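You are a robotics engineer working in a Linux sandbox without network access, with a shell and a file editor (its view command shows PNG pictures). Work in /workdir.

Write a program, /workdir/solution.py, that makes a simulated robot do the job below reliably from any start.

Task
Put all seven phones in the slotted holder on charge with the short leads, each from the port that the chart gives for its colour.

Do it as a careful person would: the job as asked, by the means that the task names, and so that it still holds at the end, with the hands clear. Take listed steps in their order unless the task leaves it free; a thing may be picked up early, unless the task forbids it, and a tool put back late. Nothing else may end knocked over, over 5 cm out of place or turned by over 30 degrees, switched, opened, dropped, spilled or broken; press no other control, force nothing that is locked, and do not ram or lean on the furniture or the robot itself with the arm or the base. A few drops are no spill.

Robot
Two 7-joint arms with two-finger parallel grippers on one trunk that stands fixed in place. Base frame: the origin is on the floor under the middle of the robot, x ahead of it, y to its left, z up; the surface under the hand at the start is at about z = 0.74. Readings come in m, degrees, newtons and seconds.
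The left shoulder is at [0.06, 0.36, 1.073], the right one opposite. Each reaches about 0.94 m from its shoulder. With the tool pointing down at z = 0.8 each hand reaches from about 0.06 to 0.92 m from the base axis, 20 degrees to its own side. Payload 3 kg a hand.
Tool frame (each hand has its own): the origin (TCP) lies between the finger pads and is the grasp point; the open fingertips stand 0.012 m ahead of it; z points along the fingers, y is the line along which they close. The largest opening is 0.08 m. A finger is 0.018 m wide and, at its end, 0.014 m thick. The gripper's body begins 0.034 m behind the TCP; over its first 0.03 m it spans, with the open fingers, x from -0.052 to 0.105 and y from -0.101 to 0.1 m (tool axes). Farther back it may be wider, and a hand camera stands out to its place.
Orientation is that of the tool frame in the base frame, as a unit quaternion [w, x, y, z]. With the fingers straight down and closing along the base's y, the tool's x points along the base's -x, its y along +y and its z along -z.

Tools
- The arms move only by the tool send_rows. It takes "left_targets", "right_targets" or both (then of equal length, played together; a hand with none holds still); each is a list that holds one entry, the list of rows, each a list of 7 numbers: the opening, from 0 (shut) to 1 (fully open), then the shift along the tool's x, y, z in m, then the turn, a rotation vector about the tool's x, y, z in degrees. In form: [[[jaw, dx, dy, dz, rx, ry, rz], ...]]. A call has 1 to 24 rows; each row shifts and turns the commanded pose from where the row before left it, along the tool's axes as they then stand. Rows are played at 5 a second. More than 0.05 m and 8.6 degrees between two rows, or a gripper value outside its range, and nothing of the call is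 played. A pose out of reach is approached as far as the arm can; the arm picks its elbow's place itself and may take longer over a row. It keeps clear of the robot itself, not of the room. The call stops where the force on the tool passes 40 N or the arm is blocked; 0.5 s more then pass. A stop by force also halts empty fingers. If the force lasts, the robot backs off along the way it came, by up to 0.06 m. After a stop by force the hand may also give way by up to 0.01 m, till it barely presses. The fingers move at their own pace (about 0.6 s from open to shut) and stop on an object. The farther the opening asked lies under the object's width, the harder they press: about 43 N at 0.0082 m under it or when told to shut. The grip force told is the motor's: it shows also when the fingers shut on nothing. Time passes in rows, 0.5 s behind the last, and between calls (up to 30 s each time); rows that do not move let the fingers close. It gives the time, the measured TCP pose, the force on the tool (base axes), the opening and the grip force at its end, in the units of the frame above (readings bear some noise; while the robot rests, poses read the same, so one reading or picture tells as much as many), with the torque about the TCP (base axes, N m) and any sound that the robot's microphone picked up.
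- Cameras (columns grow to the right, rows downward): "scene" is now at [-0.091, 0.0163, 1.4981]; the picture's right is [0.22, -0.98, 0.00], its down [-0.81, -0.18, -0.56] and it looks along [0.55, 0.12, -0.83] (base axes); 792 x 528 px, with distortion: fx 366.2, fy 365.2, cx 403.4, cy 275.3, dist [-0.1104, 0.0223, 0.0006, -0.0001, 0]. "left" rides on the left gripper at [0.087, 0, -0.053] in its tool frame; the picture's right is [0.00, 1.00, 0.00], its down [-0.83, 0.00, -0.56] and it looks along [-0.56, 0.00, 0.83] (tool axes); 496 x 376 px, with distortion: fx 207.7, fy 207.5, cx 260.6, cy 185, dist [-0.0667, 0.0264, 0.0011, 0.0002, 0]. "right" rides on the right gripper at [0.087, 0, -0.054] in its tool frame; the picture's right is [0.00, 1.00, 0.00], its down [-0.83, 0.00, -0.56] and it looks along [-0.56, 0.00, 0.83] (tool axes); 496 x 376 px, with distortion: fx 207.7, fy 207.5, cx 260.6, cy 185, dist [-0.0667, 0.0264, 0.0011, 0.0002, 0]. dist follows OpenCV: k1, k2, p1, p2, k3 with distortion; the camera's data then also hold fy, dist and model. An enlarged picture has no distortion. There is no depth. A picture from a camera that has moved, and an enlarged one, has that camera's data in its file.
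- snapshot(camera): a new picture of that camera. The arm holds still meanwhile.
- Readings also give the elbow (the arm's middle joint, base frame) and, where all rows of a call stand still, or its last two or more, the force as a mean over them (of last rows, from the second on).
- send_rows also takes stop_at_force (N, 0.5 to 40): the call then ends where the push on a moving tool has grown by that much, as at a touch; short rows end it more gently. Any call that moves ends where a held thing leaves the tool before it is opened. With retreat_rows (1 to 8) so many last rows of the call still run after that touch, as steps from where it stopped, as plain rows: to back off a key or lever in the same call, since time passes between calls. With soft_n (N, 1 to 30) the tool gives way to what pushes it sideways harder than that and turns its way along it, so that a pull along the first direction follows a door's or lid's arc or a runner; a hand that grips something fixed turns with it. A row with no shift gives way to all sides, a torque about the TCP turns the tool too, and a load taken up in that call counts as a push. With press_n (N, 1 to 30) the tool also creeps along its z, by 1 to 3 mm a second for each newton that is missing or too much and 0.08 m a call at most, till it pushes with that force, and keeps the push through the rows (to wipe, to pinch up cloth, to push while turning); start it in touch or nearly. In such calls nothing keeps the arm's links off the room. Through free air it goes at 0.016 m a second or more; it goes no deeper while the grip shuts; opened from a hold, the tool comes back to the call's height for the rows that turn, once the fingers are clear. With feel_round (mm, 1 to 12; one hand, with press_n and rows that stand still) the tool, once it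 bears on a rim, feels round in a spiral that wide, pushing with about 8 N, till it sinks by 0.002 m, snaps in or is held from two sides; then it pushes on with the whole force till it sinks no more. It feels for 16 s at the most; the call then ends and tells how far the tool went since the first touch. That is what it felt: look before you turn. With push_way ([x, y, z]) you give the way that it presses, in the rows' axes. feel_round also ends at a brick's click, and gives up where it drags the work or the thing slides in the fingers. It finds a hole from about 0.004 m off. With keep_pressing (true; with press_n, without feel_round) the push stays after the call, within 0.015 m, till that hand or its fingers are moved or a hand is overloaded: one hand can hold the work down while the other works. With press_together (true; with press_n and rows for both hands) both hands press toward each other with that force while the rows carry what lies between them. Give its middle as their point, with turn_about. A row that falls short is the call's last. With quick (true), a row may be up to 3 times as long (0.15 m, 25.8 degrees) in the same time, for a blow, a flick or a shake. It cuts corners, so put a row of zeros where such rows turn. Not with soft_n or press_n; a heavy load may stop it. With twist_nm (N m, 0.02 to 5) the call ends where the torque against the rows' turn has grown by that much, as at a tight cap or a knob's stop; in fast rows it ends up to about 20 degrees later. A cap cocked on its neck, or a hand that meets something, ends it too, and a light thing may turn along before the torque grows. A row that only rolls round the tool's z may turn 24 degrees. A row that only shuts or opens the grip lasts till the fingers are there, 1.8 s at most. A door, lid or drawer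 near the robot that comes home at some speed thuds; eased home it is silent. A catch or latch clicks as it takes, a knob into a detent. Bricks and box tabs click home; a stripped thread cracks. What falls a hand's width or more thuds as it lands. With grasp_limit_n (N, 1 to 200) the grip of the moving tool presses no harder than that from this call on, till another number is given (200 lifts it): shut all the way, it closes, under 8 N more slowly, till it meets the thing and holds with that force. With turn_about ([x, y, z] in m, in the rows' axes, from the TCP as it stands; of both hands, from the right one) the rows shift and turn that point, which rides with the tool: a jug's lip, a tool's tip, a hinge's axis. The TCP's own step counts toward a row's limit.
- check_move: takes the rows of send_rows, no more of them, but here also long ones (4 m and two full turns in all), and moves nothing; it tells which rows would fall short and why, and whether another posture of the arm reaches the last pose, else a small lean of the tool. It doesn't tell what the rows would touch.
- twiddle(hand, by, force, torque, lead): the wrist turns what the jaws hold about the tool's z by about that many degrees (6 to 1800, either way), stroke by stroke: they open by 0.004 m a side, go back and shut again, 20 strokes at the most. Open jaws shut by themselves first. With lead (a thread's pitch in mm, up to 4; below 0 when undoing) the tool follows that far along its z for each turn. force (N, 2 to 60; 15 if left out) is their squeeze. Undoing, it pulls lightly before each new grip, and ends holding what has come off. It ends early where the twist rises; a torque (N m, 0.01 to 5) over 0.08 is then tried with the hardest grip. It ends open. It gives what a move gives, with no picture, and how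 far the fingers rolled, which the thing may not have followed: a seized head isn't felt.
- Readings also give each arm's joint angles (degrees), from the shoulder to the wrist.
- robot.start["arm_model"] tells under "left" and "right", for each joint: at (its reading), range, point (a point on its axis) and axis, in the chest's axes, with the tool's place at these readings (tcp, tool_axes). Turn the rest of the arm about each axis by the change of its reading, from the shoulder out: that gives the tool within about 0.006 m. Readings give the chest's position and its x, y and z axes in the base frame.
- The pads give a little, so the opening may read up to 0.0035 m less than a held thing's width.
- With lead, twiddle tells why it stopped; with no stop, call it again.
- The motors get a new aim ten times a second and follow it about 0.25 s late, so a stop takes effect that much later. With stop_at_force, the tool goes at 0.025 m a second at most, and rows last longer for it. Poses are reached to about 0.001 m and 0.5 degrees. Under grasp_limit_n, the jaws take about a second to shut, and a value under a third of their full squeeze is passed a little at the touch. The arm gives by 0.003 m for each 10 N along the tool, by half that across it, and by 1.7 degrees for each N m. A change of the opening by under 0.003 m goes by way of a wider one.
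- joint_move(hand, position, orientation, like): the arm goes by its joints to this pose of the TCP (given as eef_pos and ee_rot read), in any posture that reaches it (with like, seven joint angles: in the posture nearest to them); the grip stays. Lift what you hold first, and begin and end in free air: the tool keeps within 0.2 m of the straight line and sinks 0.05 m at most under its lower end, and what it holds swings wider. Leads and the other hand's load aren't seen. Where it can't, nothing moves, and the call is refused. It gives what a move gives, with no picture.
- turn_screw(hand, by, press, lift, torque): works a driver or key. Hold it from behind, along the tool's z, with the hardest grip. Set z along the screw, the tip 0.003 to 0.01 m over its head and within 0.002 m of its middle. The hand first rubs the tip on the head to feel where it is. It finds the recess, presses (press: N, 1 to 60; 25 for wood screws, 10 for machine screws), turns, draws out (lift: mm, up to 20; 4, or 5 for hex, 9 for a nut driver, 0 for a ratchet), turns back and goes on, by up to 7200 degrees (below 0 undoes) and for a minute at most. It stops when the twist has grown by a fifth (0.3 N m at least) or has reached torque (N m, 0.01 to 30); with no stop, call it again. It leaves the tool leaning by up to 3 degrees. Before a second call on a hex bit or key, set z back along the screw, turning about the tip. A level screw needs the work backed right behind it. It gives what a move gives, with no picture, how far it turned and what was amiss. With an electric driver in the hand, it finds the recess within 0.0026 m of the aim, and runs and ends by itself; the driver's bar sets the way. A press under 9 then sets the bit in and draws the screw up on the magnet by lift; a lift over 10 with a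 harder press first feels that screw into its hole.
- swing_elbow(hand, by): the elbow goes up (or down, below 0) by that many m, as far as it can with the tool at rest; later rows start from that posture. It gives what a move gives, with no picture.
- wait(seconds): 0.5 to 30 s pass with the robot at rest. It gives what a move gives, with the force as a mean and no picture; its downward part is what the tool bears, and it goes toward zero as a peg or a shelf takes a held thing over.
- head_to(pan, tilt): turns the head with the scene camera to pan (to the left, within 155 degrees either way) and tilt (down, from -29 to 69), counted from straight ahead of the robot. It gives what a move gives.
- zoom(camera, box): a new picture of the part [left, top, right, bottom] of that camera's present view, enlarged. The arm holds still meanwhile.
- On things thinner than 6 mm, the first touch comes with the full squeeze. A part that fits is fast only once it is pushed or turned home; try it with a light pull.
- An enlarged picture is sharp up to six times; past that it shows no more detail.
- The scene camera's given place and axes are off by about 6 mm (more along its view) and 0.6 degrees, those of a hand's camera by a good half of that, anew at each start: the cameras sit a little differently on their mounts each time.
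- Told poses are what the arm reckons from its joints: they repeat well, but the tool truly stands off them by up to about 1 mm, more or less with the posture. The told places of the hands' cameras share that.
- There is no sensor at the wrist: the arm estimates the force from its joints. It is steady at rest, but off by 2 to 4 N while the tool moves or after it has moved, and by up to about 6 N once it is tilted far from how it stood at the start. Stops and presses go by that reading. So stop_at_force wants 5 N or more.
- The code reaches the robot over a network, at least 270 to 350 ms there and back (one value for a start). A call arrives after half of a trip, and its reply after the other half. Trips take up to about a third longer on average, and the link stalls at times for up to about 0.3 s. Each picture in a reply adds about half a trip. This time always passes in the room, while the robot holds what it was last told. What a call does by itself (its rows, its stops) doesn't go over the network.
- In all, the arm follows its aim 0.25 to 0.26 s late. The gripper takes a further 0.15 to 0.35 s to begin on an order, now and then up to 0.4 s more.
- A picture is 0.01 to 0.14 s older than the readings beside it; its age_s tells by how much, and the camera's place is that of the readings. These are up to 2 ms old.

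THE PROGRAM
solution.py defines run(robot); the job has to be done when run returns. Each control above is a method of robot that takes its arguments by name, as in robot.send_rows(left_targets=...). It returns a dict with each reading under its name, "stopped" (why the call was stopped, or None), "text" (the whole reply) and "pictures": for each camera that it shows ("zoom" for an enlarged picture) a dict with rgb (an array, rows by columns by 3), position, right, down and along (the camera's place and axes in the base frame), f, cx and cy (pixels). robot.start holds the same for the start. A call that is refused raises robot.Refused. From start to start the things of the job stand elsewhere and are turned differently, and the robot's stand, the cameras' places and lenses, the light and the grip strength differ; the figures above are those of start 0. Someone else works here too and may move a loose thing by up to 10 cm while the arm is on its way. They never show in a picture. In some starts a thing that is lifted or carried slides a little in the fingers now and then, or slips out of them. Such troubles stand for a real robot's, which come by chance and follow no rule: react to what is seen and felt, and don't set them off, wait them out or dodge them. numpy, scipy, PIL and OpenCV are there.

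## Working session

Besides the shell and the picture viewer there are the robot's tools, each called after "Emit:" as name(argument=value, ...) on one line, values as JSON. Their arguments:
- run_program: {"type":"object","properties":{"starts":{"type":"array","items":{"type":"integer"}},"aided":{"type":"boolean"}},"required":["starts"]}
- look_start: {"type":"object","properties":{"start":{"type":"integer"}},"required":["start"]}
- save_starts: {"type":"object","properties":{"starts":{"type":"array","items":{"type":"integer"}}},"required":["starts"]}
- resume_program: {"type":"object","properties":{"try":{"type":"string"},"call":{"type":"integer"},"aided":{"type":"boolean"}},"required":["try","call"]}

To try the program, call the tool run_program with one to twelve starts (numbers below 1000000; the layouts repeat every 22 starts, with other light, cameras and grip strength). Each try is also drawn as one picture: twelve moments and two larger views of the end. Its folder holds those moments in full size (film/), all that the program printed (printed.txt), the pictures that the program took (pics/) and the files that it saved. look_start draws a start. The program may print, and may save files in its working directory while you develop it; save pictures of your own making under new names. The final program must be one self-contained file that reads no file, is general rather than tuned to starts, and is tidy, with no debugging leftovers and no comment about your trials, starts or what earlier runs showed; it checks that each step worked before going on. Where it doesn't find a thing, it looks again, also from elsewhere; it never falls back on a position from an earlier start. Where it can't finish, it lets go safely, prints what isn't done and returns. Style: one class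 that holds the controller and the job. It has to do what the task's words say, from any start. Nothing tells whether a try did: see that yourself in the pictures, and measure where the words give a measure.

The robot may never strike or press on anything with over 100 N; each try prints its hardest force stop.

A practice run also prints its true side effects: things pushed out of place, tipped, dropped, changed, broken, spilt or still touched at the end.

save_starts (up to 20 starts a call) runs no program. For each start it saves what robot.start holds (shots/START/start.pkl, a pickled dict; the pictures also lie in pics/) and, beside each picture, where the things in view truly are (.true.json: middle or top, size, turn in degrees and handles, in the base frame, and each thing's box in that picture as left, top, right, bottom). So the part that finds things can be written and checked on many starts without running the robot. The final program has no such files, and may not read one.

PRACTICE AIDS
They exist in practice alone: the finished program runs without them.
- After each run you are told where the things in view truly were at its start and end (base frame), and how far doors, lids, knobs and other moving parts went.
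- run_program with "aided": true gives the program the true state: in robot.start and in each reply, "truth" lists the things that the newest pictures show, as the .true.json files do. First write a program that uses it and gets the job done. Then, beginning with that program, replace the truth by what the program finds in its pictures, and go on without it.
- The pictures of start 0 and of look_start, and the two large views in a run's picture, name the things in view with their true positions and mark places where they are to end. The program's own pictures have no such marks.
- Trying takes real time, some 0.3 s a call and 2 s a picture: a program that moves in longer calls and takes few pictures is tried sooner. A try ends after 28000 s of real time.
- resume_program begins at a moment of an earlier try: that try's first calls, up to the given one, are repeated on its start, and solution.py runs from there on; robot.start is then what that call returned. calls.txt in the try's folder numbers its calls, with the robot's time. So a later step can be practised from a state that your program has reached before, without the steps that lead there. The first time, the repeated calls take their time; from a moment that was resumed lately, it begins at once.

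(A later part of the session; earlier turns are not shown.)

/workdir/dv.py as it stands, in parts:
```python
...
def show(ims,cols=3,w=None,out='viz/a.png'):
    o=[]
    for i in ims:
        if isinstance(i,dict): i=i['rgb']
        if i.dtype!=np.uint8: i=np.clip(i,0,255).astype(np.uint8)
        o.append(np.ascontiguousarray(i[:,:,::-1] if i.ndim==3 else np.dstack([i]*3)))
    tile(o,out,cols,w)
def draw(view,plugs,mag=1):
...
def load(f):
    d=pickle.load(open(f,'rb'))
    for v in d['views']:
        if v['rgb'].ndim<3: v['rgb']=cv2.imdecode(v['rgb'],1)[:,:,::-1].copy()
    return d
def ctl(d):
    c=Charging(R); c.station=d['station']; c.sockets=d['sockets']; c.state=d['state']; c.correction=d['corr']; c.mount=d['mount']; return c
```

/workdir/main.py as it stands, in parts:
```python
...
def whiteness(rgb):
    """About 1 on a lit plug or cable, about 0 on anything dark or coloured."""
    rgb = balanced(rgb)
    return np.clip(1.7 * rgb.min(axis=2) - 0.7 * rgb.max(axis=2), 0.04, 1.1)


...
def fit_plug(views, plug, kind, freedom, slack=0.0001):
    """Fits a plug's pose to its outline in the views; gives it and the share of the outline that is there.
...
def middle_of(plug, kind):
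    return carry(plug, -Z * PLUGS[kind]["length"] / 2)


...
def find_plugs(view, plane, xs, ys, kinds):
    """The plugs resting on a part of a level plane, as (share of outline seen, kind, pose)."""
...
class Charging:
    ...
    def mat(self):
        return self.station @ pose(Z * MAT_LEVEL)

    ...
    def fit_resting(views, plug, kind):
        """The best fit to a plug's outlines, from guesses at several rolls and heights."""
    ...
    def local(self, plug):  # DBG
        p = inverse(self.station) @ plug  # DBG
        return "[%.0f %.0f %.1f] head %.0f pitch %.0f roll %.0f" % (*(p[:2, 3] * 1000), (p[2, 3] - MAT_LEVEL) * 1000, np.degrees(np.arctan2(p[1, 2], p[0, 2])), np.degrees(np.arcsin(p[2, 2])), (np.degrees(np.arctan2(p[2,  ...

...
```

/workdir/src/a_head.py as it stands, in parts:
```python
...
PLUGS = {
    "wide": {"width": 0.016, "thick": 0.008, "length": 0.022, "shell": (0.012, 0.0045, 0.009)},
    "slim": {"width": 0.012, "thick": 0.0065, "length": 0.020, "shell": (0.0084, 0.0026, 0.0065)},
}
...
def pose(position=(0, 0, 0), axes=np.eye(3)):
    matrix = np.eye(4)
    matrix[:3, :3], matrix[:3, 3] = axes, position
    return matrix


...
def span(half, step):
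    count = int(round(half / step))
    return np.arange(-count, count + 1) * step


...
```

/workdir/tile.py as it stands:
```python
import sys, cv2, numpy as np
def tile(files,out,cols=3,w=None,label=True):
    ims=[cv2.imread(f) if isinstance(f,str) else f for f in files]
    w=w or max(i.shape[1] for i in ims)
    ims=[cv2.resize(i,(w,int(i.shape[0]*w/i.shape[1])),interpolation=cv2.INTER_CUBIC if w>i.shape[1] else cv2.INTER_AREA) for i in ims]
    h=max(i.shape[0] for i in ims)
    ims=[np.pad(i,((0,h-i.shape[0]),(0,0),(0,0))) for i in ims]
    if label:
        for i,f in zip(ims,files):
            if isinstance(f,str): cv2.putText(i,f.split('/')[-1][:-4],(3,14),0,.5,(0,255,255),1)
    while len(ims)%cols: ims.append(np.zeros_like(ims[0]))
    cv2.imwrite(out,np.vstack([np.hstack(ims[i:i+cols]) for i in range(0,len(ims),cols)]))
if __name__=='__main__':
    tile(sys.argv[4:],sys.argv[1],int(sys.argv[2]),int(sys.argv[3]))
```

```bash
cd /workdir; sed -n 331,640p src/e_leads.py; cat src/z_run.py
```

```text
        self.carry_both(paths)
        away = -carry(inverse(self.tool(puller)), self.tool(OTHER[puller])[:3, 3])
        keep("slack", [self.wide_look()])  # DBG
        self.send({puller: [self.row(puller, pose(), pose())] * 24}, press_n=7, push_way=unit(away).tolist())
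        log("  stretched", np.round(list(leans.values())), "%.3f" % np.linalg.norm(np.subtract(*[middle_of(self.tool(h) @ l["plug"], l["kind"]) for h, l in self.held.items()])), [self.state[h + "_wrist_force"] for h in HANDS], self.state["stopped"])  # DBG
        keep("taut", [self.wide_look()])  # DBG
        self.aim[puller] = self.tool(puller)
        self.go(puller, paths[puller][1], step=0.02)
        self.check_grips()

    def side_by_side(self, hand):
        return self.stance(hand, self.spot(hand), 90, 20, 0.13, 0.15)

    def turn_over(self, hand):
        """Turns the lead upside down between the hands; this hand lets its end hang."""
        holder = OTHER[hand]
        low = self.stance(hand, self.spot(hand), 90, LEAN, 0.01, 0.035)
        (_, hold), *_ = self.hold_poses(holder, self.held[holder]["plug"])
        self.carry_both({hand: [self.side_by_side(hand), low], holder: [self.side_by_side(holder), hold]})
        if not self.holding(holder):
            raise RuntimeError(f"the {self.held[holder]['kind']} plug slipped out")
        self.let_go(hand, 0.036)
        self.go(hand, shifted(low @ pose(-Z * 0.04), Y * 0.04 * SIDE[hand]), self.lookout(hand))

    def let_go(self, hand, opening):
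        self.held.pop(hand, None)
        self.grip(hand, opening)

    def lay_down(self, hand):
        """Lays the held lead out on the mat."""
        self.hang(hand)
        across = self.station[:3, 1] * SIDE[hand]
        low = pose(carry(self.mat(), [-0.19, 0.17 * SIDE[hand], 0.04]), self.aim[hand][:3, :3])
        self.go(hand, shifted(self.aim[hand], -0.08 * across - X * 0.05), low, step=0.03)
        self.let_go(hand, 0.036)
        self.go(hand, shifted(low, Z * 0.12))

    # Plugging in

    def slot(self, port, kind):
        return self.ports()[port] if kind == "wide" else self.targets[port]

    def way_in(self, hand, port, kind, plug=None):
        """Tool poses that bring a plug from the front into its slot; the hand leans over on the way."""
        grip = rear_grip() if plug is None else inverse(plug)
        seated = pose(self.slot(port, kind), self.station[:3, :3] @ axes_of(-Z, -Y)) @ grip
        shifts = {"wide": ([-0.06, 0, 0.06], [-0.02, 0, 0.026], [0, 0, 0.018]),
                  "slim": ([-0.09, 0, 0.07], [-0.02, 0, 0.035], [0, 0, 0.016])}[kind]
        far, near, above = (shifted(seated, self.station[:3, :3] @ shift) for shift in shifts)
        return [self.stance(hand, far[:3, 3], 0, 5, 0.03, 0.04), far, near, above, seated]

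    def escort(self, hand, port):
        """Where a hand holds the wide plug while the other one plugs in the slim one."""
        return self.stance(hand, self.targets[port] + self.station[:3, :3] @ [-0.12, 0, 0.11], 90, 20, 0.19)

    def onlooker(self, hand, port, kind):
        """Where a hand sees the flats of the plug that the other one has brought before its slot."""
        far = self.way_in(hand, port, kind)[1]
        aside = {"wide": -0.04, "slim": -0.01}[kind]
        return self.stance(hand, far[:3, 3] + self.station[:3, :3] @ [aside, 0, 0.075], 90, 20, 0.19)

    def inspect(self, hand):
        """Lowers a plug into the view of the other hand's camera, and measures how it sits in the fingers.

        A picture from before tells it from what lies behind. The nearest free slot tells how the camera errs.
        """
        load, camera = self.held[hand], OTHER[hand]
        kind, low = load["kind"], shifted(self.aim[hand], Z * -0.028)
        middle = middle_of(low @ load["plug"], kind)
        empty = self.look(camera, middle, 0.03)
        self.go(hand, low, step=0.015)
        self.check_grips()
        view = self.look(camera, middle, 0.03)
        view.update(white=novelty(view, empty), shade=tones(view["rgb"]), covers=self.fingers(hand))
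        slots = np.array([self.slot(other, kind) for other in range(COUNT) if (other, kind) not in self.seated])
        row = self.look(camera, slots, 0.02)
        keep("inspect", [view, empty, row], self.tool(hand) @ load["plug"], kind, slots, hand)  # DBG
        seen = self.sight_row(row, slots, SLOT_HALF[kind], 0.008)
        log("  slots", {int((slots[n] - middle)[1] * 1000): ((seen[n] - project(row, slots[n])) / row["f"] * 300).round(1).tolist() for n in seen})  # DBG
        if seen:
            nearest = min(seen, key=lambda number: np.linalg.norm(slots[number] - middle))
            view["centre"] = view["centre"] + (seen[nearest] - project(row, slots[nearest])) * view["f"] / row["f"]
        plug, share = find_held(view, self.tool(hand) @ load["plug"], kind)
        log("  inspect", hand, kind, "%.2f" % share, (middle_of(plug, kind) - middle) * 1000, "tilt %.0f" % np.degrees(plug[0, 2]))  # DBG
        truth(self, middle)  # DBG
        if share > 0.6:
            load["plug"] = inverse(self.tool(hand)) @ plug
            load["ready"] = fit_to_insert(load["plug"])
        if not load["ready"]:
            raise RuntimeError(f"the {kind} plug has slid in the fingers")

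    def slot_strain(self, hand, port, kind):
        return self.posture_for(hand, self.way_in(hand, port, kind)[1:])[0]

    def share_cost(self, port, hand, kind):
        """How awkward it is if this hand has this plug of a lead; crossed ends would twist it."""
        strains = self.slot_strain(hand, port, kind), self.slot_strain(OTHER[hand], port, OTHER_END[kind])
        crossed = (self.slot(port, kind) - self.slot(port, OTHER_END[kind]))[1] * SIDE[hand] < 0
        return 2 * max(*strains, 0.7) + 0.25 * crossed

    def back_out(self, hand):
        """Takes a hand from the slots back the way it came, and on to its side."""
        if hand in self.trail:
            for stage in self.trail.pop(hand):
                if not self.glide(hand, *stage):
                    self.go(hand, stage[0])
            self.go(hand, shifted(self.aim[hand], [-0.02, 0.05 * SIDE[hand], 0.05]))

    def press_in(self, hand, above, seated):
        """Lowers a plug on its slot, feels for the hole if need be and presses it home; tells whether it snapped in."""
        kind = self.held[hand]["kind"]  # DBG
        truth(self, middle_of(self.tool(hand) @ self.held[hand]["plug"], kind))  # DBG
        self.travel({hand: [shifted(seated, Z * -0.004)]}, step=0.003, stop_at_force=8)
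        snapped = "snap" in self.state["text"]
        log("  touch", hand, kind, (self.tool(hand) - seated)[:3, 3] * 1000, snapped)  # DBG
        self.send({hand: [self.row(hand, pose(), pose())] * (6 if snapped else 3)}, press_n=15,
                  push_way=(self.tool(hand)[:3, :3].T @ -Z).tolist(), **({} if snapped else {"feel_round": 3.5}))
        self.aim[hand] = self.tool(hand)
        log("  felt", (self.tool(hand) - seated)[:3, 3] * 1000, "snap" in self.state["text"], self.state[hand + "_wrist_force"], (self.state["stopped"] or "")[30:70])  # DBG
        if snapped or "snap" in self.state["text"]:
            return True
        self.go(hand, above, step=0.01)
        return False

    def push_home(self, hand, port):
        """Pushes the held plug into its slot until it snaps in, and lets go of it."""
        load, other = self.held[hand], OTHER[hand]
        kind = load["kind"]
        front, far, near, above, seated = self.way_in(hand, port, kind, load["plug"])
        onlooker = self.onlooker(other, port, kind)
        if other in self.held:
            self.carry_both({hand: [self.side_by_side(hand), self.stance(hand, front[:3, 3], 45, 15)],
                             other: [self.side_by_side(other), onlooker]})
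        else:
            self.jump(other, onlooker)
        self.bring(hand, front)
        self.trail[hand] = self.bring(hand, far, seated)
        for _ in range(3):
            self.inspect(hand)
            _, _, near, above, seated = self.way_in(hand, port, kind, load["plug"])
            escorted = {other: [self.escort(other, port)]} if other in self.held else {}
            self.go_both({hand: [near, above], **escorted}, step=0.03)
            self.check_grips()
            if self.press_in(hand, above, seated):
                self.seated.add((port, kind))
                self.let_go(hand, 0.016)
                self.go(hand, self.aim[hand] @ pose(-Z * 0.04), shifted(far, Z * 0.01))
                self.back_out(hand)
                return
            self.go_both({hand: [near, far], other: [onlooker]}, step=0.03)
        load["ready"] = False
        raise RuntimeError(f"the {kind} plug did not go in")

    def take_out(self, port, kind):
        """Pulls a plug out of its slot, so that its lead can be begun anew."""
        hand = min(set(HANDS) - set(self.held), key=lambda hand: self.slot_strain(hand, port, kind))
        front, far, near, above, seated = self.way_in(hand, port, kind)
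        if self.held:
            self.bring(OTHER[hand], self.escort(OTHER[hand], port), self.side_by_side(OTHER[hand]))
        self.opening[hand] = 0.02
        self.jump(hand, shifted(front, [-0.05, 0.05 * SIDE[hand], 0.06]), front)
        self.go(hand, front)
        self.trail[hand] = self.bring(hand, far, seated)
        self.go(hand, seated @ pose(-Z * 0.04))
        self.travel({hand: [seated]}, step=0.004, stop_at_force=12)
        self.grip(hand, 0)
        self.held[hand] = {"kind": kind, "plug": inverse(rear_grip()), "ready": True}
        self.check_grips()
        self.go(hand, above, step=0.005)
        self.check_grips()
        self.seated.remove((port, kind))
        self.go(hand, near, far, step=0.02)
        self.back_out(hand)

    def check_slots(self, cameras):
        """Strikes the plugs off whose slots one of these cameras sees open."""
        self.rest_both()
        for camera in cameras:
            if camera != "scene":
                axes = self.station[:3, :3] @ turn(X, -20 * SIDE[camera]) @ turn(Y, -50) @ axes_of(-Z, X)
                self.jump(camera, self.viewpoint(camera, self.at(*SOCKET_ROW / 2), axes, 0.36))
            for kind, half in SLOT_HALF.items():
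                slots = [self.slot(port, kind) for port in range(COUNT)]
                view = self.look(camera, slots, 0.02)
                scores = [self.slot_scores(view, slot, half, 0.003, 0.00025).max() for slot in slots]
                if camera != "scene" or any(s > 0.65 and (p, kind) in self.seated for p, s in enumerate(scores)): log("  open?", camera, kind, *["%s%.2f" % ("*" * ((port, kind) in self.seated), s) for port, s in enumerate(scores)])  # DBG
                self.seated -= {(port, kind) for port, score in enumerate(scores) if score > 0.78}
            if camera != "scene":
                self.rest(camera)

    def local(self, plug):  # DBG
        p = inverse(self.station) @ plug  # DBG
        return "[%.0f %.0f %.1f] head %.0f pitch %.0f roll %.0f" % (*(p[:2, 3] * 1000), (p[2, 3] - MAT_LEVEL) * 1000, np.degrees(np.arctan2(p[1, 2], p[0, 2])), np.degrees(np.arcsin(p[2, 2])), (np.degrees(np.arctan2(p[2, 0], p[2, 1])) + 90) % 180 - 90)  # DBG

    def wide_look(self):  # DBG
        return self.look("scene", [self.at(x, y, z) for x, z in ((-0.27, -0.06), (0.07, 0.2)) for y in (-0.25, 0.25)])  # DBG

    # The job

    def plugged(self, port):
        """The ends of a port's lead that are plugged in."""
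        return [kind for kind in PLUGS if (port, kind) in self.seated]

    def advance(self, port):
        """Does the next step that a port needs, going by what is plugged in and what the hands hold."""
        seated = self.plugged(port)
        ready = [hand for hand, load in self.held.items() if load["ready"]]
        log("step", port + 1, seated, {h[0]: (l["kind"], l["ready"]) for h, l in self.held.items()})  # DBG
        if seated and ready:
            self.push_home(ready[0], port)
        elif seated:
            self.take_out(port, seated[0])
        elif len(ready) == 2:
            self.push_home(min(ready, key=lambda hand: self.held[hand]["kind"]), port)
        elif len(self.held) == 2:
            hand = min(self.held, key=lambda hand: hand in ready)
            self.turn_over(hand)
            self.take_hanging(hand)
        elif self.held:
            holder, = self.held
            self.hang(holder)
            self.take_hanging(OTHER[holder])
        else:
            self.pick(*self.choose_pick(port))

    def recover(self):
        """After a failed step: forgets what slipped out and draws the hands back."""
        for hand in sorted(HANDS, key=lambda hand: self.aim[hand][2, 3]):
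            if hand not in self.held or not self.holding(hand):
                self.let_go(hand, max(self.opening[hand], self.width(hand) + 0.012))
            if self.aim[hand][2, 3] < self.station[2, 3] + 0.15:
                back = self.aim[hand] @ pose(-Z * 0.04)
                self.travel({hand: [back, shifted(back, [-0.02, 0, 0.05])]})
            self.back_out(hand)
        for hand in set(HANDS) - set(self.held):
            self.rest(hand)

    def put_away(self, port):
        """Lets go of the lead in the hands, close over the mat."""
        if len(self.held) == 2:
            self.turn_over(min(self.held, key=lambda hand: self.aim[hand][2, 3]))
        for hand in list(self.held):
            self.rest(OTHER[hand])
            if not self.plugged(port):
                self.lay_down(hand)
                continue
            low = self.stance(hand, self.ports()[port], 0, 5, 0.1, -0.02)
            self.bring(hand, shifted(low, Z * 0.1), low)
            self.go(hand, low)
            self.let_go(hand, 0.036)
            self.go(hand, shifted(low, Z * 0.12))

    def connect(self, port):
        """Links a port with its phone; tells whether that worked. If not, the lead is put down."""
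        limit = self.troubles + 4
        for _ in range(20):
            if len(self.plugged(port)) == 2 or self.troubles >= limit:
                break
            if not self.attempt(self.advance, port):
                self.attempt(self.recover)
        for _ in range(3):
            if self.held and not self.attempt(self.put_away, port):
                self.attempt(self.recover)
        for hand in list(self.held):
            self.attempt(self.let_go, hand, 0.036)
        return len(self.plugged(port)) == 2

    def attempt(self, step, *arguments):
        """Does a step; tells whether it worked."""
        try:
            step(*arguments)
        except RuntimeError as trouble:
            print(f"Trouble: {trouble}.")
            self.troubles += 1
            log("TROUBLE", step.__name__, trouble)  # DBG
            keep("trouble", [self.wide_look()] + [self.look(h, self.tool(h)[:3, 3], 0.05) for h in HANDS]) if self.station is not None else 0  # DBG
            self.aim = {hand: self.tool(hand) for hand in HANDS}
            return False
        return True

    def prepare(self):
        """Measures the station and finds the socket for each port."""
        self.rest_both()
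        self.correction = {camera: np.zeros(6) for camera in self.lens}
        self.find_station()
        phones = self.phone_colours(self.calibrate())
        self.targets = [self.sockets[phones.index(colour)] for colour in self.read_chart()]
        log(self.station[:3, 3] * 1000, "yaw %.2f" % np.degrees(self.station[1, 0]))  # DBG

    def rest_both(self):
        for hand in HANDS:
            self.rest(hand)

    def undone(self):
        return [port for port in range(COUNT) if len(self.plugged(port)) < 2]

    def run(self):
        if any(self.attempt(self.prepare) for _ in range(4)):
            failures = [0] * COUNT
            for _ in range(3 * COUNT):
                if not self.undone() or self.troubles >= MOST_TROUBLES:
                    break
                port = min(self.undone(), key=failures.__getitem__)
                failures[port] += not self.connect(port)
                self.attempt(self.check_slots, ["scene"] if self.undone() else ["scene", *HANDS])
        if not self.attempt(self.rest_both):
            self.attempt(self.recover)
        for port in self.undone():
            print(f"Not done: port {port + 1} is not linked with its phone.")
        keep("end", [self.wide_look()])  # DBG


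def run(robot):
    Charging(robot).run()
```

```bash
cd /workdir; ls runs/025_start6/*.pkl runs/025_start7/*.pkl | xargs -n1 basename | tr '\n' ' '; echo; cat dv.py hv.py; grep -n -B6 -A3 "not where" runs/025_start6/log.txt runs/025_start7/log.txt
```

```text
k001_survey.pkl k002_pick.pkl k003_trouble.pkl k004_survey.pkl k005_pick.pkl k006_trouble.pkl k007_survey.pkl k008_lost.pkl k009_trouble.pkl k010_survey.pkl k011_lost.pkl k012_trouble.pkl k013_survey.pkl k014_pick.pkl k015_hang.pkl k016_hang.pkl k017_hang.pkl k018_hang.pkl k019_hang.pkl k020_hang.pkl k021_hang.pkl k022_hang.pkl k023_inspect.pkl k024_inspect.pkl k025_survey.pkl k026_pick.pkl k027_hang.pkl k028_hang.pkl k029_hang.pkl k030_hang.pkl k031_hang.pkl k032_hang.pkl k033_inspect.pkl k034_trouble.pkl k035_hang.pkl k036_hang.pkl k037_hang.pkl k038_hang.pkl k039_hang.pkl k040_hang.pkl k041_inspect.pkl k042_inspect.pkl k043_end.pkl k001_survey.pkl k002_pick.pkl k003_trouble.pkl k004_survey.pkl k005_lost.pkl k006_trouble.pkl k007_survey.pkl k008_pick.pkl k009_trouble.pkl k010_survey.pkl k011_pick.pkl k012_hang.pkl k013_hang.pkl k014_hang.pkl k015_hang.pkl k016_hang.pkl k017_inspect.pkl k018_inspect.pkl k019_survey.pkl k020_pick.pkl k021_hang.pkl k022_hang.pkl k023_hang.pkl k024_hang.pkl k025_hang.pkl k026_hang.pkl k027_inspect.pkl k028_trouble.pkl k029_hang.pkl k030_hang.pkl k031_hang.pkl k032_hang.pkl k033_slack.pkl k034_taut.pkl k035_hang.pkl k036_hang.pkl k037_hang.pkl k038_hang.pkl k039_inspect.pkl k040_inspect.pkl k041_end.pkl 
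import json,glob,cv2,numpy as np,pickle
from main import *
np.set_printoptions(precision=4,suppress=True,linewidth=200)
class R: start=pickle.load(open('/workdir/shots/0/start.pkl','rb'))
def loadview(png,camera='scene'):
    j=json.load(open(png[:-4]+'.json')); P=camera_pose(j)
    return dict(camera=camera,told=P,pose=P,rgb=cv2.imread(png)[:,:,::-1].copy(),f=j['f'],centre=np.array([j['cx'],j['cy']]))
from tile import tile
def show(ims,cols=3,w=None,out='viz/a.png'):
    o=[]
    for i in ims:
        if isinstance(i,dict): i=i['rgb']
        if i.dtype!=np.uint8: i=np.clip(i,0,255).astype(np.uint8)
        o.append(np.ascontiguousarray(i[:,:,::-1] if i.ndim==3 else np.dstack([i]*3)))
    tile(o,out,cols,w)
def draw(view,plugs,mag=1):
    im=cv2.resize(view['rgb'],None,fx=mag,fy=mag,interpolation=cv2.INTER_CUBIC)
    for share,kind,plug in plugs:
        col=(255,0,0) if kind=='wide' else (0,200,0)
        for part in plug_parts(kind)[:3]:
            px=hull_of(view,carry(plug,part))[1]
            cv2.polylines(im,[np.round(((px+.5)*mag-.5)*16).astype(np.int32)],True,col,1,cv2.LINE_AA,4)
        u=project(view,carry(plug,[0,0,.012]))*mag
        roll=np.degrees(np.arctan2(plug[2,0],plug[2,1]))%180
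        cv2.putText(im,'%.2f r%d'%(share,roll),(int(u[0]),int(u[1])),0,.45,(255,255,0),1,cv2.LINE_AA)
    return im
def load(f):
    d=pickle.load(open(f,'rb'))
    for v in d['views']:
        if v['rgb'].ndim<3: v['rgb']=cv2.imdecode(v['rgb'],1)[:,:,::-1].copy()
    return d
def ctl(d):
    c=Charging(R); c.station=d['station']; c.sockets=d['sockets']; c.state=d['state']; c.correction=d['corr']; c.mount=d['mount']; return c
import sys
from dv import *
ims=[]
for a in sys.argv[2:]:
    f,_,sel=a.partition(':')
    for f in sorted(glob.glob('runs/'+f+'.pkl')):
        d=load(f); r=d['rest']; P=[(0,r[1],r[0])] if len(r)>1 and isinstance(r[1],str) and 'n' not in sel else []
        for i,v in enumerate(d['views']):
            if sel.strip('n') and str(i) not in sel: continue
            im=draw(v,P); cv2.putText(im,f[5:-4].replace('start',''),(4,14),0,.5,(255,255,0),1,cv2.LINE_AA); ims.append(im)
c=int(sys.argv[1]); show(ims,c,1560//c if c>1 else None)
runs/025_start6/log.txt-18-  120 #63 INJECT whole 1.0 left
runs/025_start6/log.txt-19-  120 #64 HEARD ['heard: thud']
runs/025_start6/log.txt-20-  124 #66 TROUBLE advance injected whole 1.0
runs/025_start6/log.txt-21-  133 #72 step 4 [] {}
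runs/025_start6/log.txt-22-  133 #75 choose 1.87 {'lw': 1.4, 'ls': 1.65, 'rw': 1.65, 'rs': 1.4}
runs/025_start6/log.txt-23-  133 #75 pick right wide [-198 39 6.8] head 27 pitch -0 roll -90
runs/025_start6/log.txt:24:  149 #78 TROUBLE advance the wide plug is not where it was seen
runs/025_start6/log.txt-25-  160 #85 step 4 [] {}
runs/025_start6/log.txt-26-  160 #88 choose 2.37 {'lw': 1.4, 'ls': 1.65, 'rw': 1.65, 'rs': 1.4}
runs/025_start6/log.txt-27-  160 #88 pick right wide [-198 39 6.8] head 27 pitch -1 roll 90
runs/025_start6/log.txt:28:  177 #91 TROUBLE advance the wide plug is not where it was seen
runs/025_start6/log.txt-29-  188 #98 step 4 [] {}
runs/025_start6/log.txt-30-  188 #101 choose 2.45 {'lw': 1.4, 'ls': 1.65, 'rw': 1.65, 'rs': 1.4}
runs/025_start6/log.txt-31-  188 #101 pick right slim [-176 -26 3.1] head -35 pitch -0 roll -1
--
runs/025_start7/log.txt-9-   86 #45 INJECT whole 1.0 right
runs/025_start7/log.txt-10-   86 #46 HEARD ['heard: thud']
runs/025_start7/log.txt-11-   90 #48 TROUBLE advance injected whole 1.0
runs/025_start7/log.txt-12-  105 #58 step 5 [] {}
runs/025_start7/log.txt-13-  105 #61 choose 2.98 {'lw': 1.96, 'ls': 1.74, 'rw': 1.74, 'rs': 1.96}
runs/025_start7/log.txt-14-  105 #61 pick right wide [-110 -60 6.5] head 17 pitch -0 roll 89
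runs/025_start7/log.txt:15:  132 #67 TROUBLE advance the wide plug is not where it was seen
runs/025_start7/log.txt-16-  147 #75 step 5 [] {}
runs/025_start7/log.txt-17-  147 #78 choose 2.99 {'lw': 1.96, 'ls': 1.74, 'rw': 1.74, 'rs': 1.96}
runs/025_start7/log.txt-18-  147 #78 pick left wide [-186 216 3.9] head 89 pitch -2 roll -0
```

```bash
cd /workdir; cat > t51.py <<'E'
from dv import *
import sys
ims=[]
for f in ['025_start6/k008_lost','025_start6/k011_lost','025_start7/k005_lost']:
    d=load('runs/'+f+'.pkl'); c=ctl(d); top=d['views'][0]; top['white']=whiteness(top['rgb']); plug,kind=d['rest']
    middle=middle_of(plug,kind)
    plane=pose([*middle[:2],c.mat()[2,3]],c.station[:3,:3])
    F=find_plugs(top,plane,span(.04,.001),span(.04,.001),PLUGS)
    for s,k,p in F: print(f,round(s,2),k,c.local(p),np.linalg.norm((middle_of(p,k)-middle)[:2]),p[:3,2]@plug[:3,2])
    ims+=[draw(top,[(0,kind,plug)],1.5),draw(top,F,1.5)]
show(ims,2,700)
E
python3 t51.py
```

```text
025_start6/k008_lost 0.78 slim [-199 39 5.6] head 28 pitch -2 roll -74 0.0005375921049532584 0.9996011734554939
025_start6/k008_lost 0.75 wide [-218 29 9.0] head -152 pitch 0 roll -89 0.0003941289325394009 -0.9998503774389355
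025_start6/k008_lost 0.72 slim [-218 29 6.4] head -152 pitch 2 roll 76 0.0013114303847992423 -0.9993672434472597
025_start6/k008_lost 0.65 wide [-196 41 8.3] head 27 pitch -1 roll 87 0.0028644741671058956 0.9999752673026402
025_start6/k011_lost 0.83 wide [-197 40 8.6] head 28 pitch -0 roll 89 0.0012703453448380266 0.9999518137547018
025_start6/k011_lost 0.81 slim [-199 39 5.6] head 28 pitch -2 roll -74 0.0005415595438618682 0.9996863650065144
025_start6/k011_lost 0.77 wide [-218 29 8.7] head -152 pitch 0 roll -90 0.0004754227631004281 -0.999877179135779
025_start6/k011_lost 0.7 slim [-218 30 6.3] head -152 pitch 2 roll 76 0.00114400908970647 -0.9995665877339931
025_start7/k005_lost 0.81 slim [-86 -49 6.0] head -56 pitch 0 roll 88 0.036716931480243215 0.29225775821393
025_start7/k005_lost 0.73 slim [-97 -32 6.0] head 126 pitch -0 roll -87 0.03715518905024825 -0.32376366232704973
025_start7/k005_lost 0.58 slim [-104 -59 6.2] head 11 pitch -0 roll -81 0.007011414389218364 0.9941955577793316
025_start7/k005_lost 0.57 wide [-104 -59 7.8] head 13 pitch -1 roll -89 0.00641574327717817 0.9969636457019428
```

View /workdir/viz/a.png

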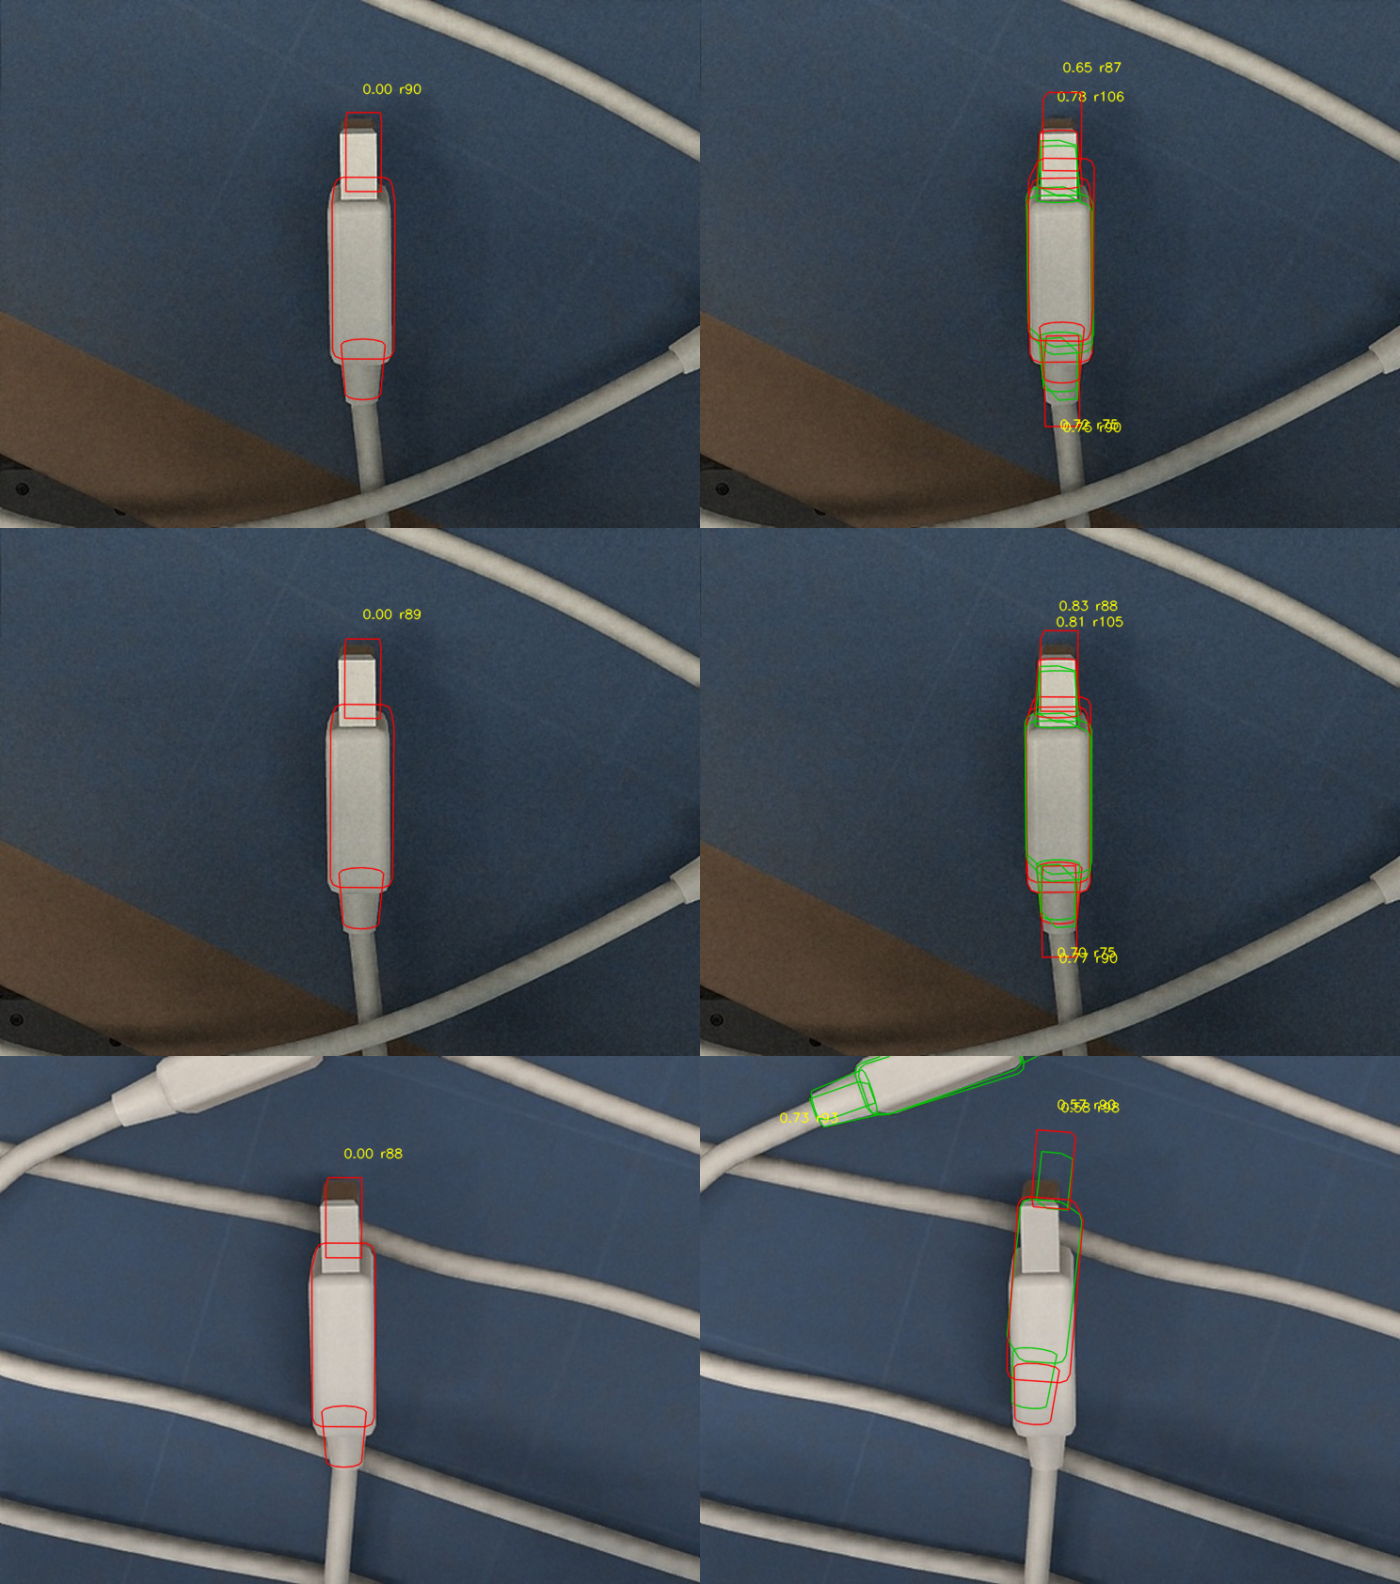

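```bash
cd /workdir; cat > t51.py <<'E'
from dv import *
import sys
ims=[]
fs=sorted(glob.glob('runs/02[0-5]_start*/k*_lost.pkl'))
for f in fs:
    d=load(f); c=ctl(d); top=d['views'][0]; top['white']=whiteness(top['rgb']); plug,kind=d['rest']
    middle=middle_of(plug,kind)
    plane=pose([*middle[:2],c.mat()[2,3]],c.station[:3,:3])
    F=find_plugs(top,plane,span(.04,.001),span(.04,.001),PLUGS)
    F=[x for x in F if np.linalg.norm((middle_of(x[2],x[1])-middle)[:2])<.012 and x[2][:3,2]@plug[:3,2]>.7]
    p,s=c.fit_resting([top],plug,kind)
    p2,s2=fit_plug([top],plug,kind,(0.004, 0.002, 0.004, 8, 10, 20))
    print(f[5:],kind,c.local(plug),'|',[(round(s,2),k) for s,k,_ in F],'own %.2f'%s,c.local(p),'| %.2f'%s2,c.local(p2))
    im=draw(top,[(s2,kind,p2)],1); cv2.putText(im,f[5:-9].replace('start',''),(4,14),0,.5,(255,255,0),1,cv2.LINE_AA); ims.append(im)
show(ims,4,390)
E
python3 t51.py
```

```text
022_start18/k057_lost.pkl slim [-24 -302 6.3] head -1 pitch 1 roll 78 | [] own 0.09 [-23 -300 17.3] head -3 pitch 1 roll 33 | 0.03 [-24 -302 6.3] head -1 pitch 1 roll 77
022_start18/k060_lost.pkl slim [-24 -302 6.2] head -1 pitch 1 roll 78 | [] own 0.09 [-23 -300 17.3] head -3 pitch 1 roll 32 | 0.03 [-24 -302 6.3] head -1 pitch 1 roll 77
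022_start18/k063_lost.pkl slim [-65 -303 6.4] head -179 pitch 0 roll -68 | [] own 0.16 [-66 -299 17.7] head -180 pitch 0 roll -23 | 0.00 [-65 -303 6.5] head -179 pitch 0 roll -68
022_start18/k066_lost.pkl slim [-24 -302 6.3] head -1 pitch 0 roll 76 | [] own 0.09 [-23 -300 17.3] head -3 pitch 0 roll 31 | 0.03 [-24 -302 6.4] head -1 pitch 0 roll 76
022_start18/k069_lost.pkl slim [-65 -303 6.4] head -179 pitch 0 roll -68 | [] own 0.16 [-66 -299 17.7] head 180 pitch -0 roll -23 | 0.00 [-65 -303 6.4] head -179 pitch 0 roll -67
022_start18/k072_lost.pkl slim [-65 -303 6.4] head -179 pitch 0 roll -68 | [] own 0.15 [-66 -299 17.7] head -180 pitch -0 roll -24 | 0.00 [-65 -303 6.5] head -179 pitch 0 roll -68
022_start18/k075_lost.pkl slim [-24 -302 6.2] head -1 pitch 1 roll 78 | [] own 0.09 [-23 -300 17.3] head -3 pitch 0 roll 32 | 0.03 [-24 -302 6.3] head -1 pitch 1 roll 76
022_start18/k078_lost.pkl slim [-65 -303 6.4] head -179 pitch 0 roll -68 | [] own 0.16 [-66 -299 17.7] head -180 pitch 0 roll -23 | 0.00 [-65 -303 6.4] head -179 pitch 0 roll -68
022_start19/k061_lost.pkl slim [-25 -301 6.8] head -1 pitch 1 roll 73 | [] own 0.10 [-23 -300 17.8] head -2 pitch 1 roll 68 | 0.01 [-25 -301 6.8] head -1 pitch 1 roll 73
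022_start19/k064_lost.pkl slim [-25 -301 6.7] head -1 pitch 1 roll 74 | [] own 0.10 [-24 -299 11.8] head -3 pitch 1 roll 68 | 0.01 [-25 -301 6.7] head -1 pitch 1 roll 74
022_start19/k067_lost.pkl slim [-25 -301 6.7] head -1 pitch 1 roll 73 | [] own 0.10 [-23 -300 17.8] head -3 pitch 1 roll 68 | 0.01 [-25 -301 6.7] head -1 pitch 1 roll 73
022_start19/k070_lost.pkl slim [-25 -301 6.7] head -1 pitch 1 roll 74 | [] own 0.10 [-23 -300 17.8] head -2 pitch 1 roll 29 | 0.01 [-25 -301 6.7] head -1 pitch 1 roll 74
022_start19/k073_lost.pkl slim [-25 -301 6.7] head -1 pitch 1 roll 74 | [] own 0.10 [-23 -300 17.8] head -2 pitch 1 roll 29 | 0.01 [-25 -301 6.7] head -1 pitch 1 roll 74
022_start19/k082_lost.pkl slim [-25 -301 6.8] head -1 pitch 1 roll 74 | [] own 0.10 [-23 -299 17.8] head -3 pitch 1 roll 68 | 0.01 [-25 -301 6.8] head -1 pitch 1 roll 74
025_start6/k008_lost.pkl wide [-198 39 6.8] head 27 pitch -0 roll -90 | [(0.78, 'slim'), (0.65, 'wide')] own 0.98 [-199 39 7.0] head 28 pitch -1 roll -90 | 0.98 [-199 39 7.1] head 28 pitch -1 roll 90
025_start6/k011_lost.pkl wide [-198 39 6.8] head 27 pitch -1 roll 90 | [(0.83, 'wide'), (0.81, 'slim')] own 0.98 [-199 40 6.9] head 28 pitch -1 roll -90 | 0.98 [-199 39 7.0] head 28 pitch -1 roll 90
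025_start7/k005_lost.pkl wide [-110 -60 6.5] head 17 pitch -0 roll 89 | [(0.58, 'slim'), (0.57, 'wide')] own 0.86 [-110 -60 11.5] head 19 pitch 0 roll 88 | 0.86 [-111 -60 7.5] head 19 pitch 1 roll 89
```

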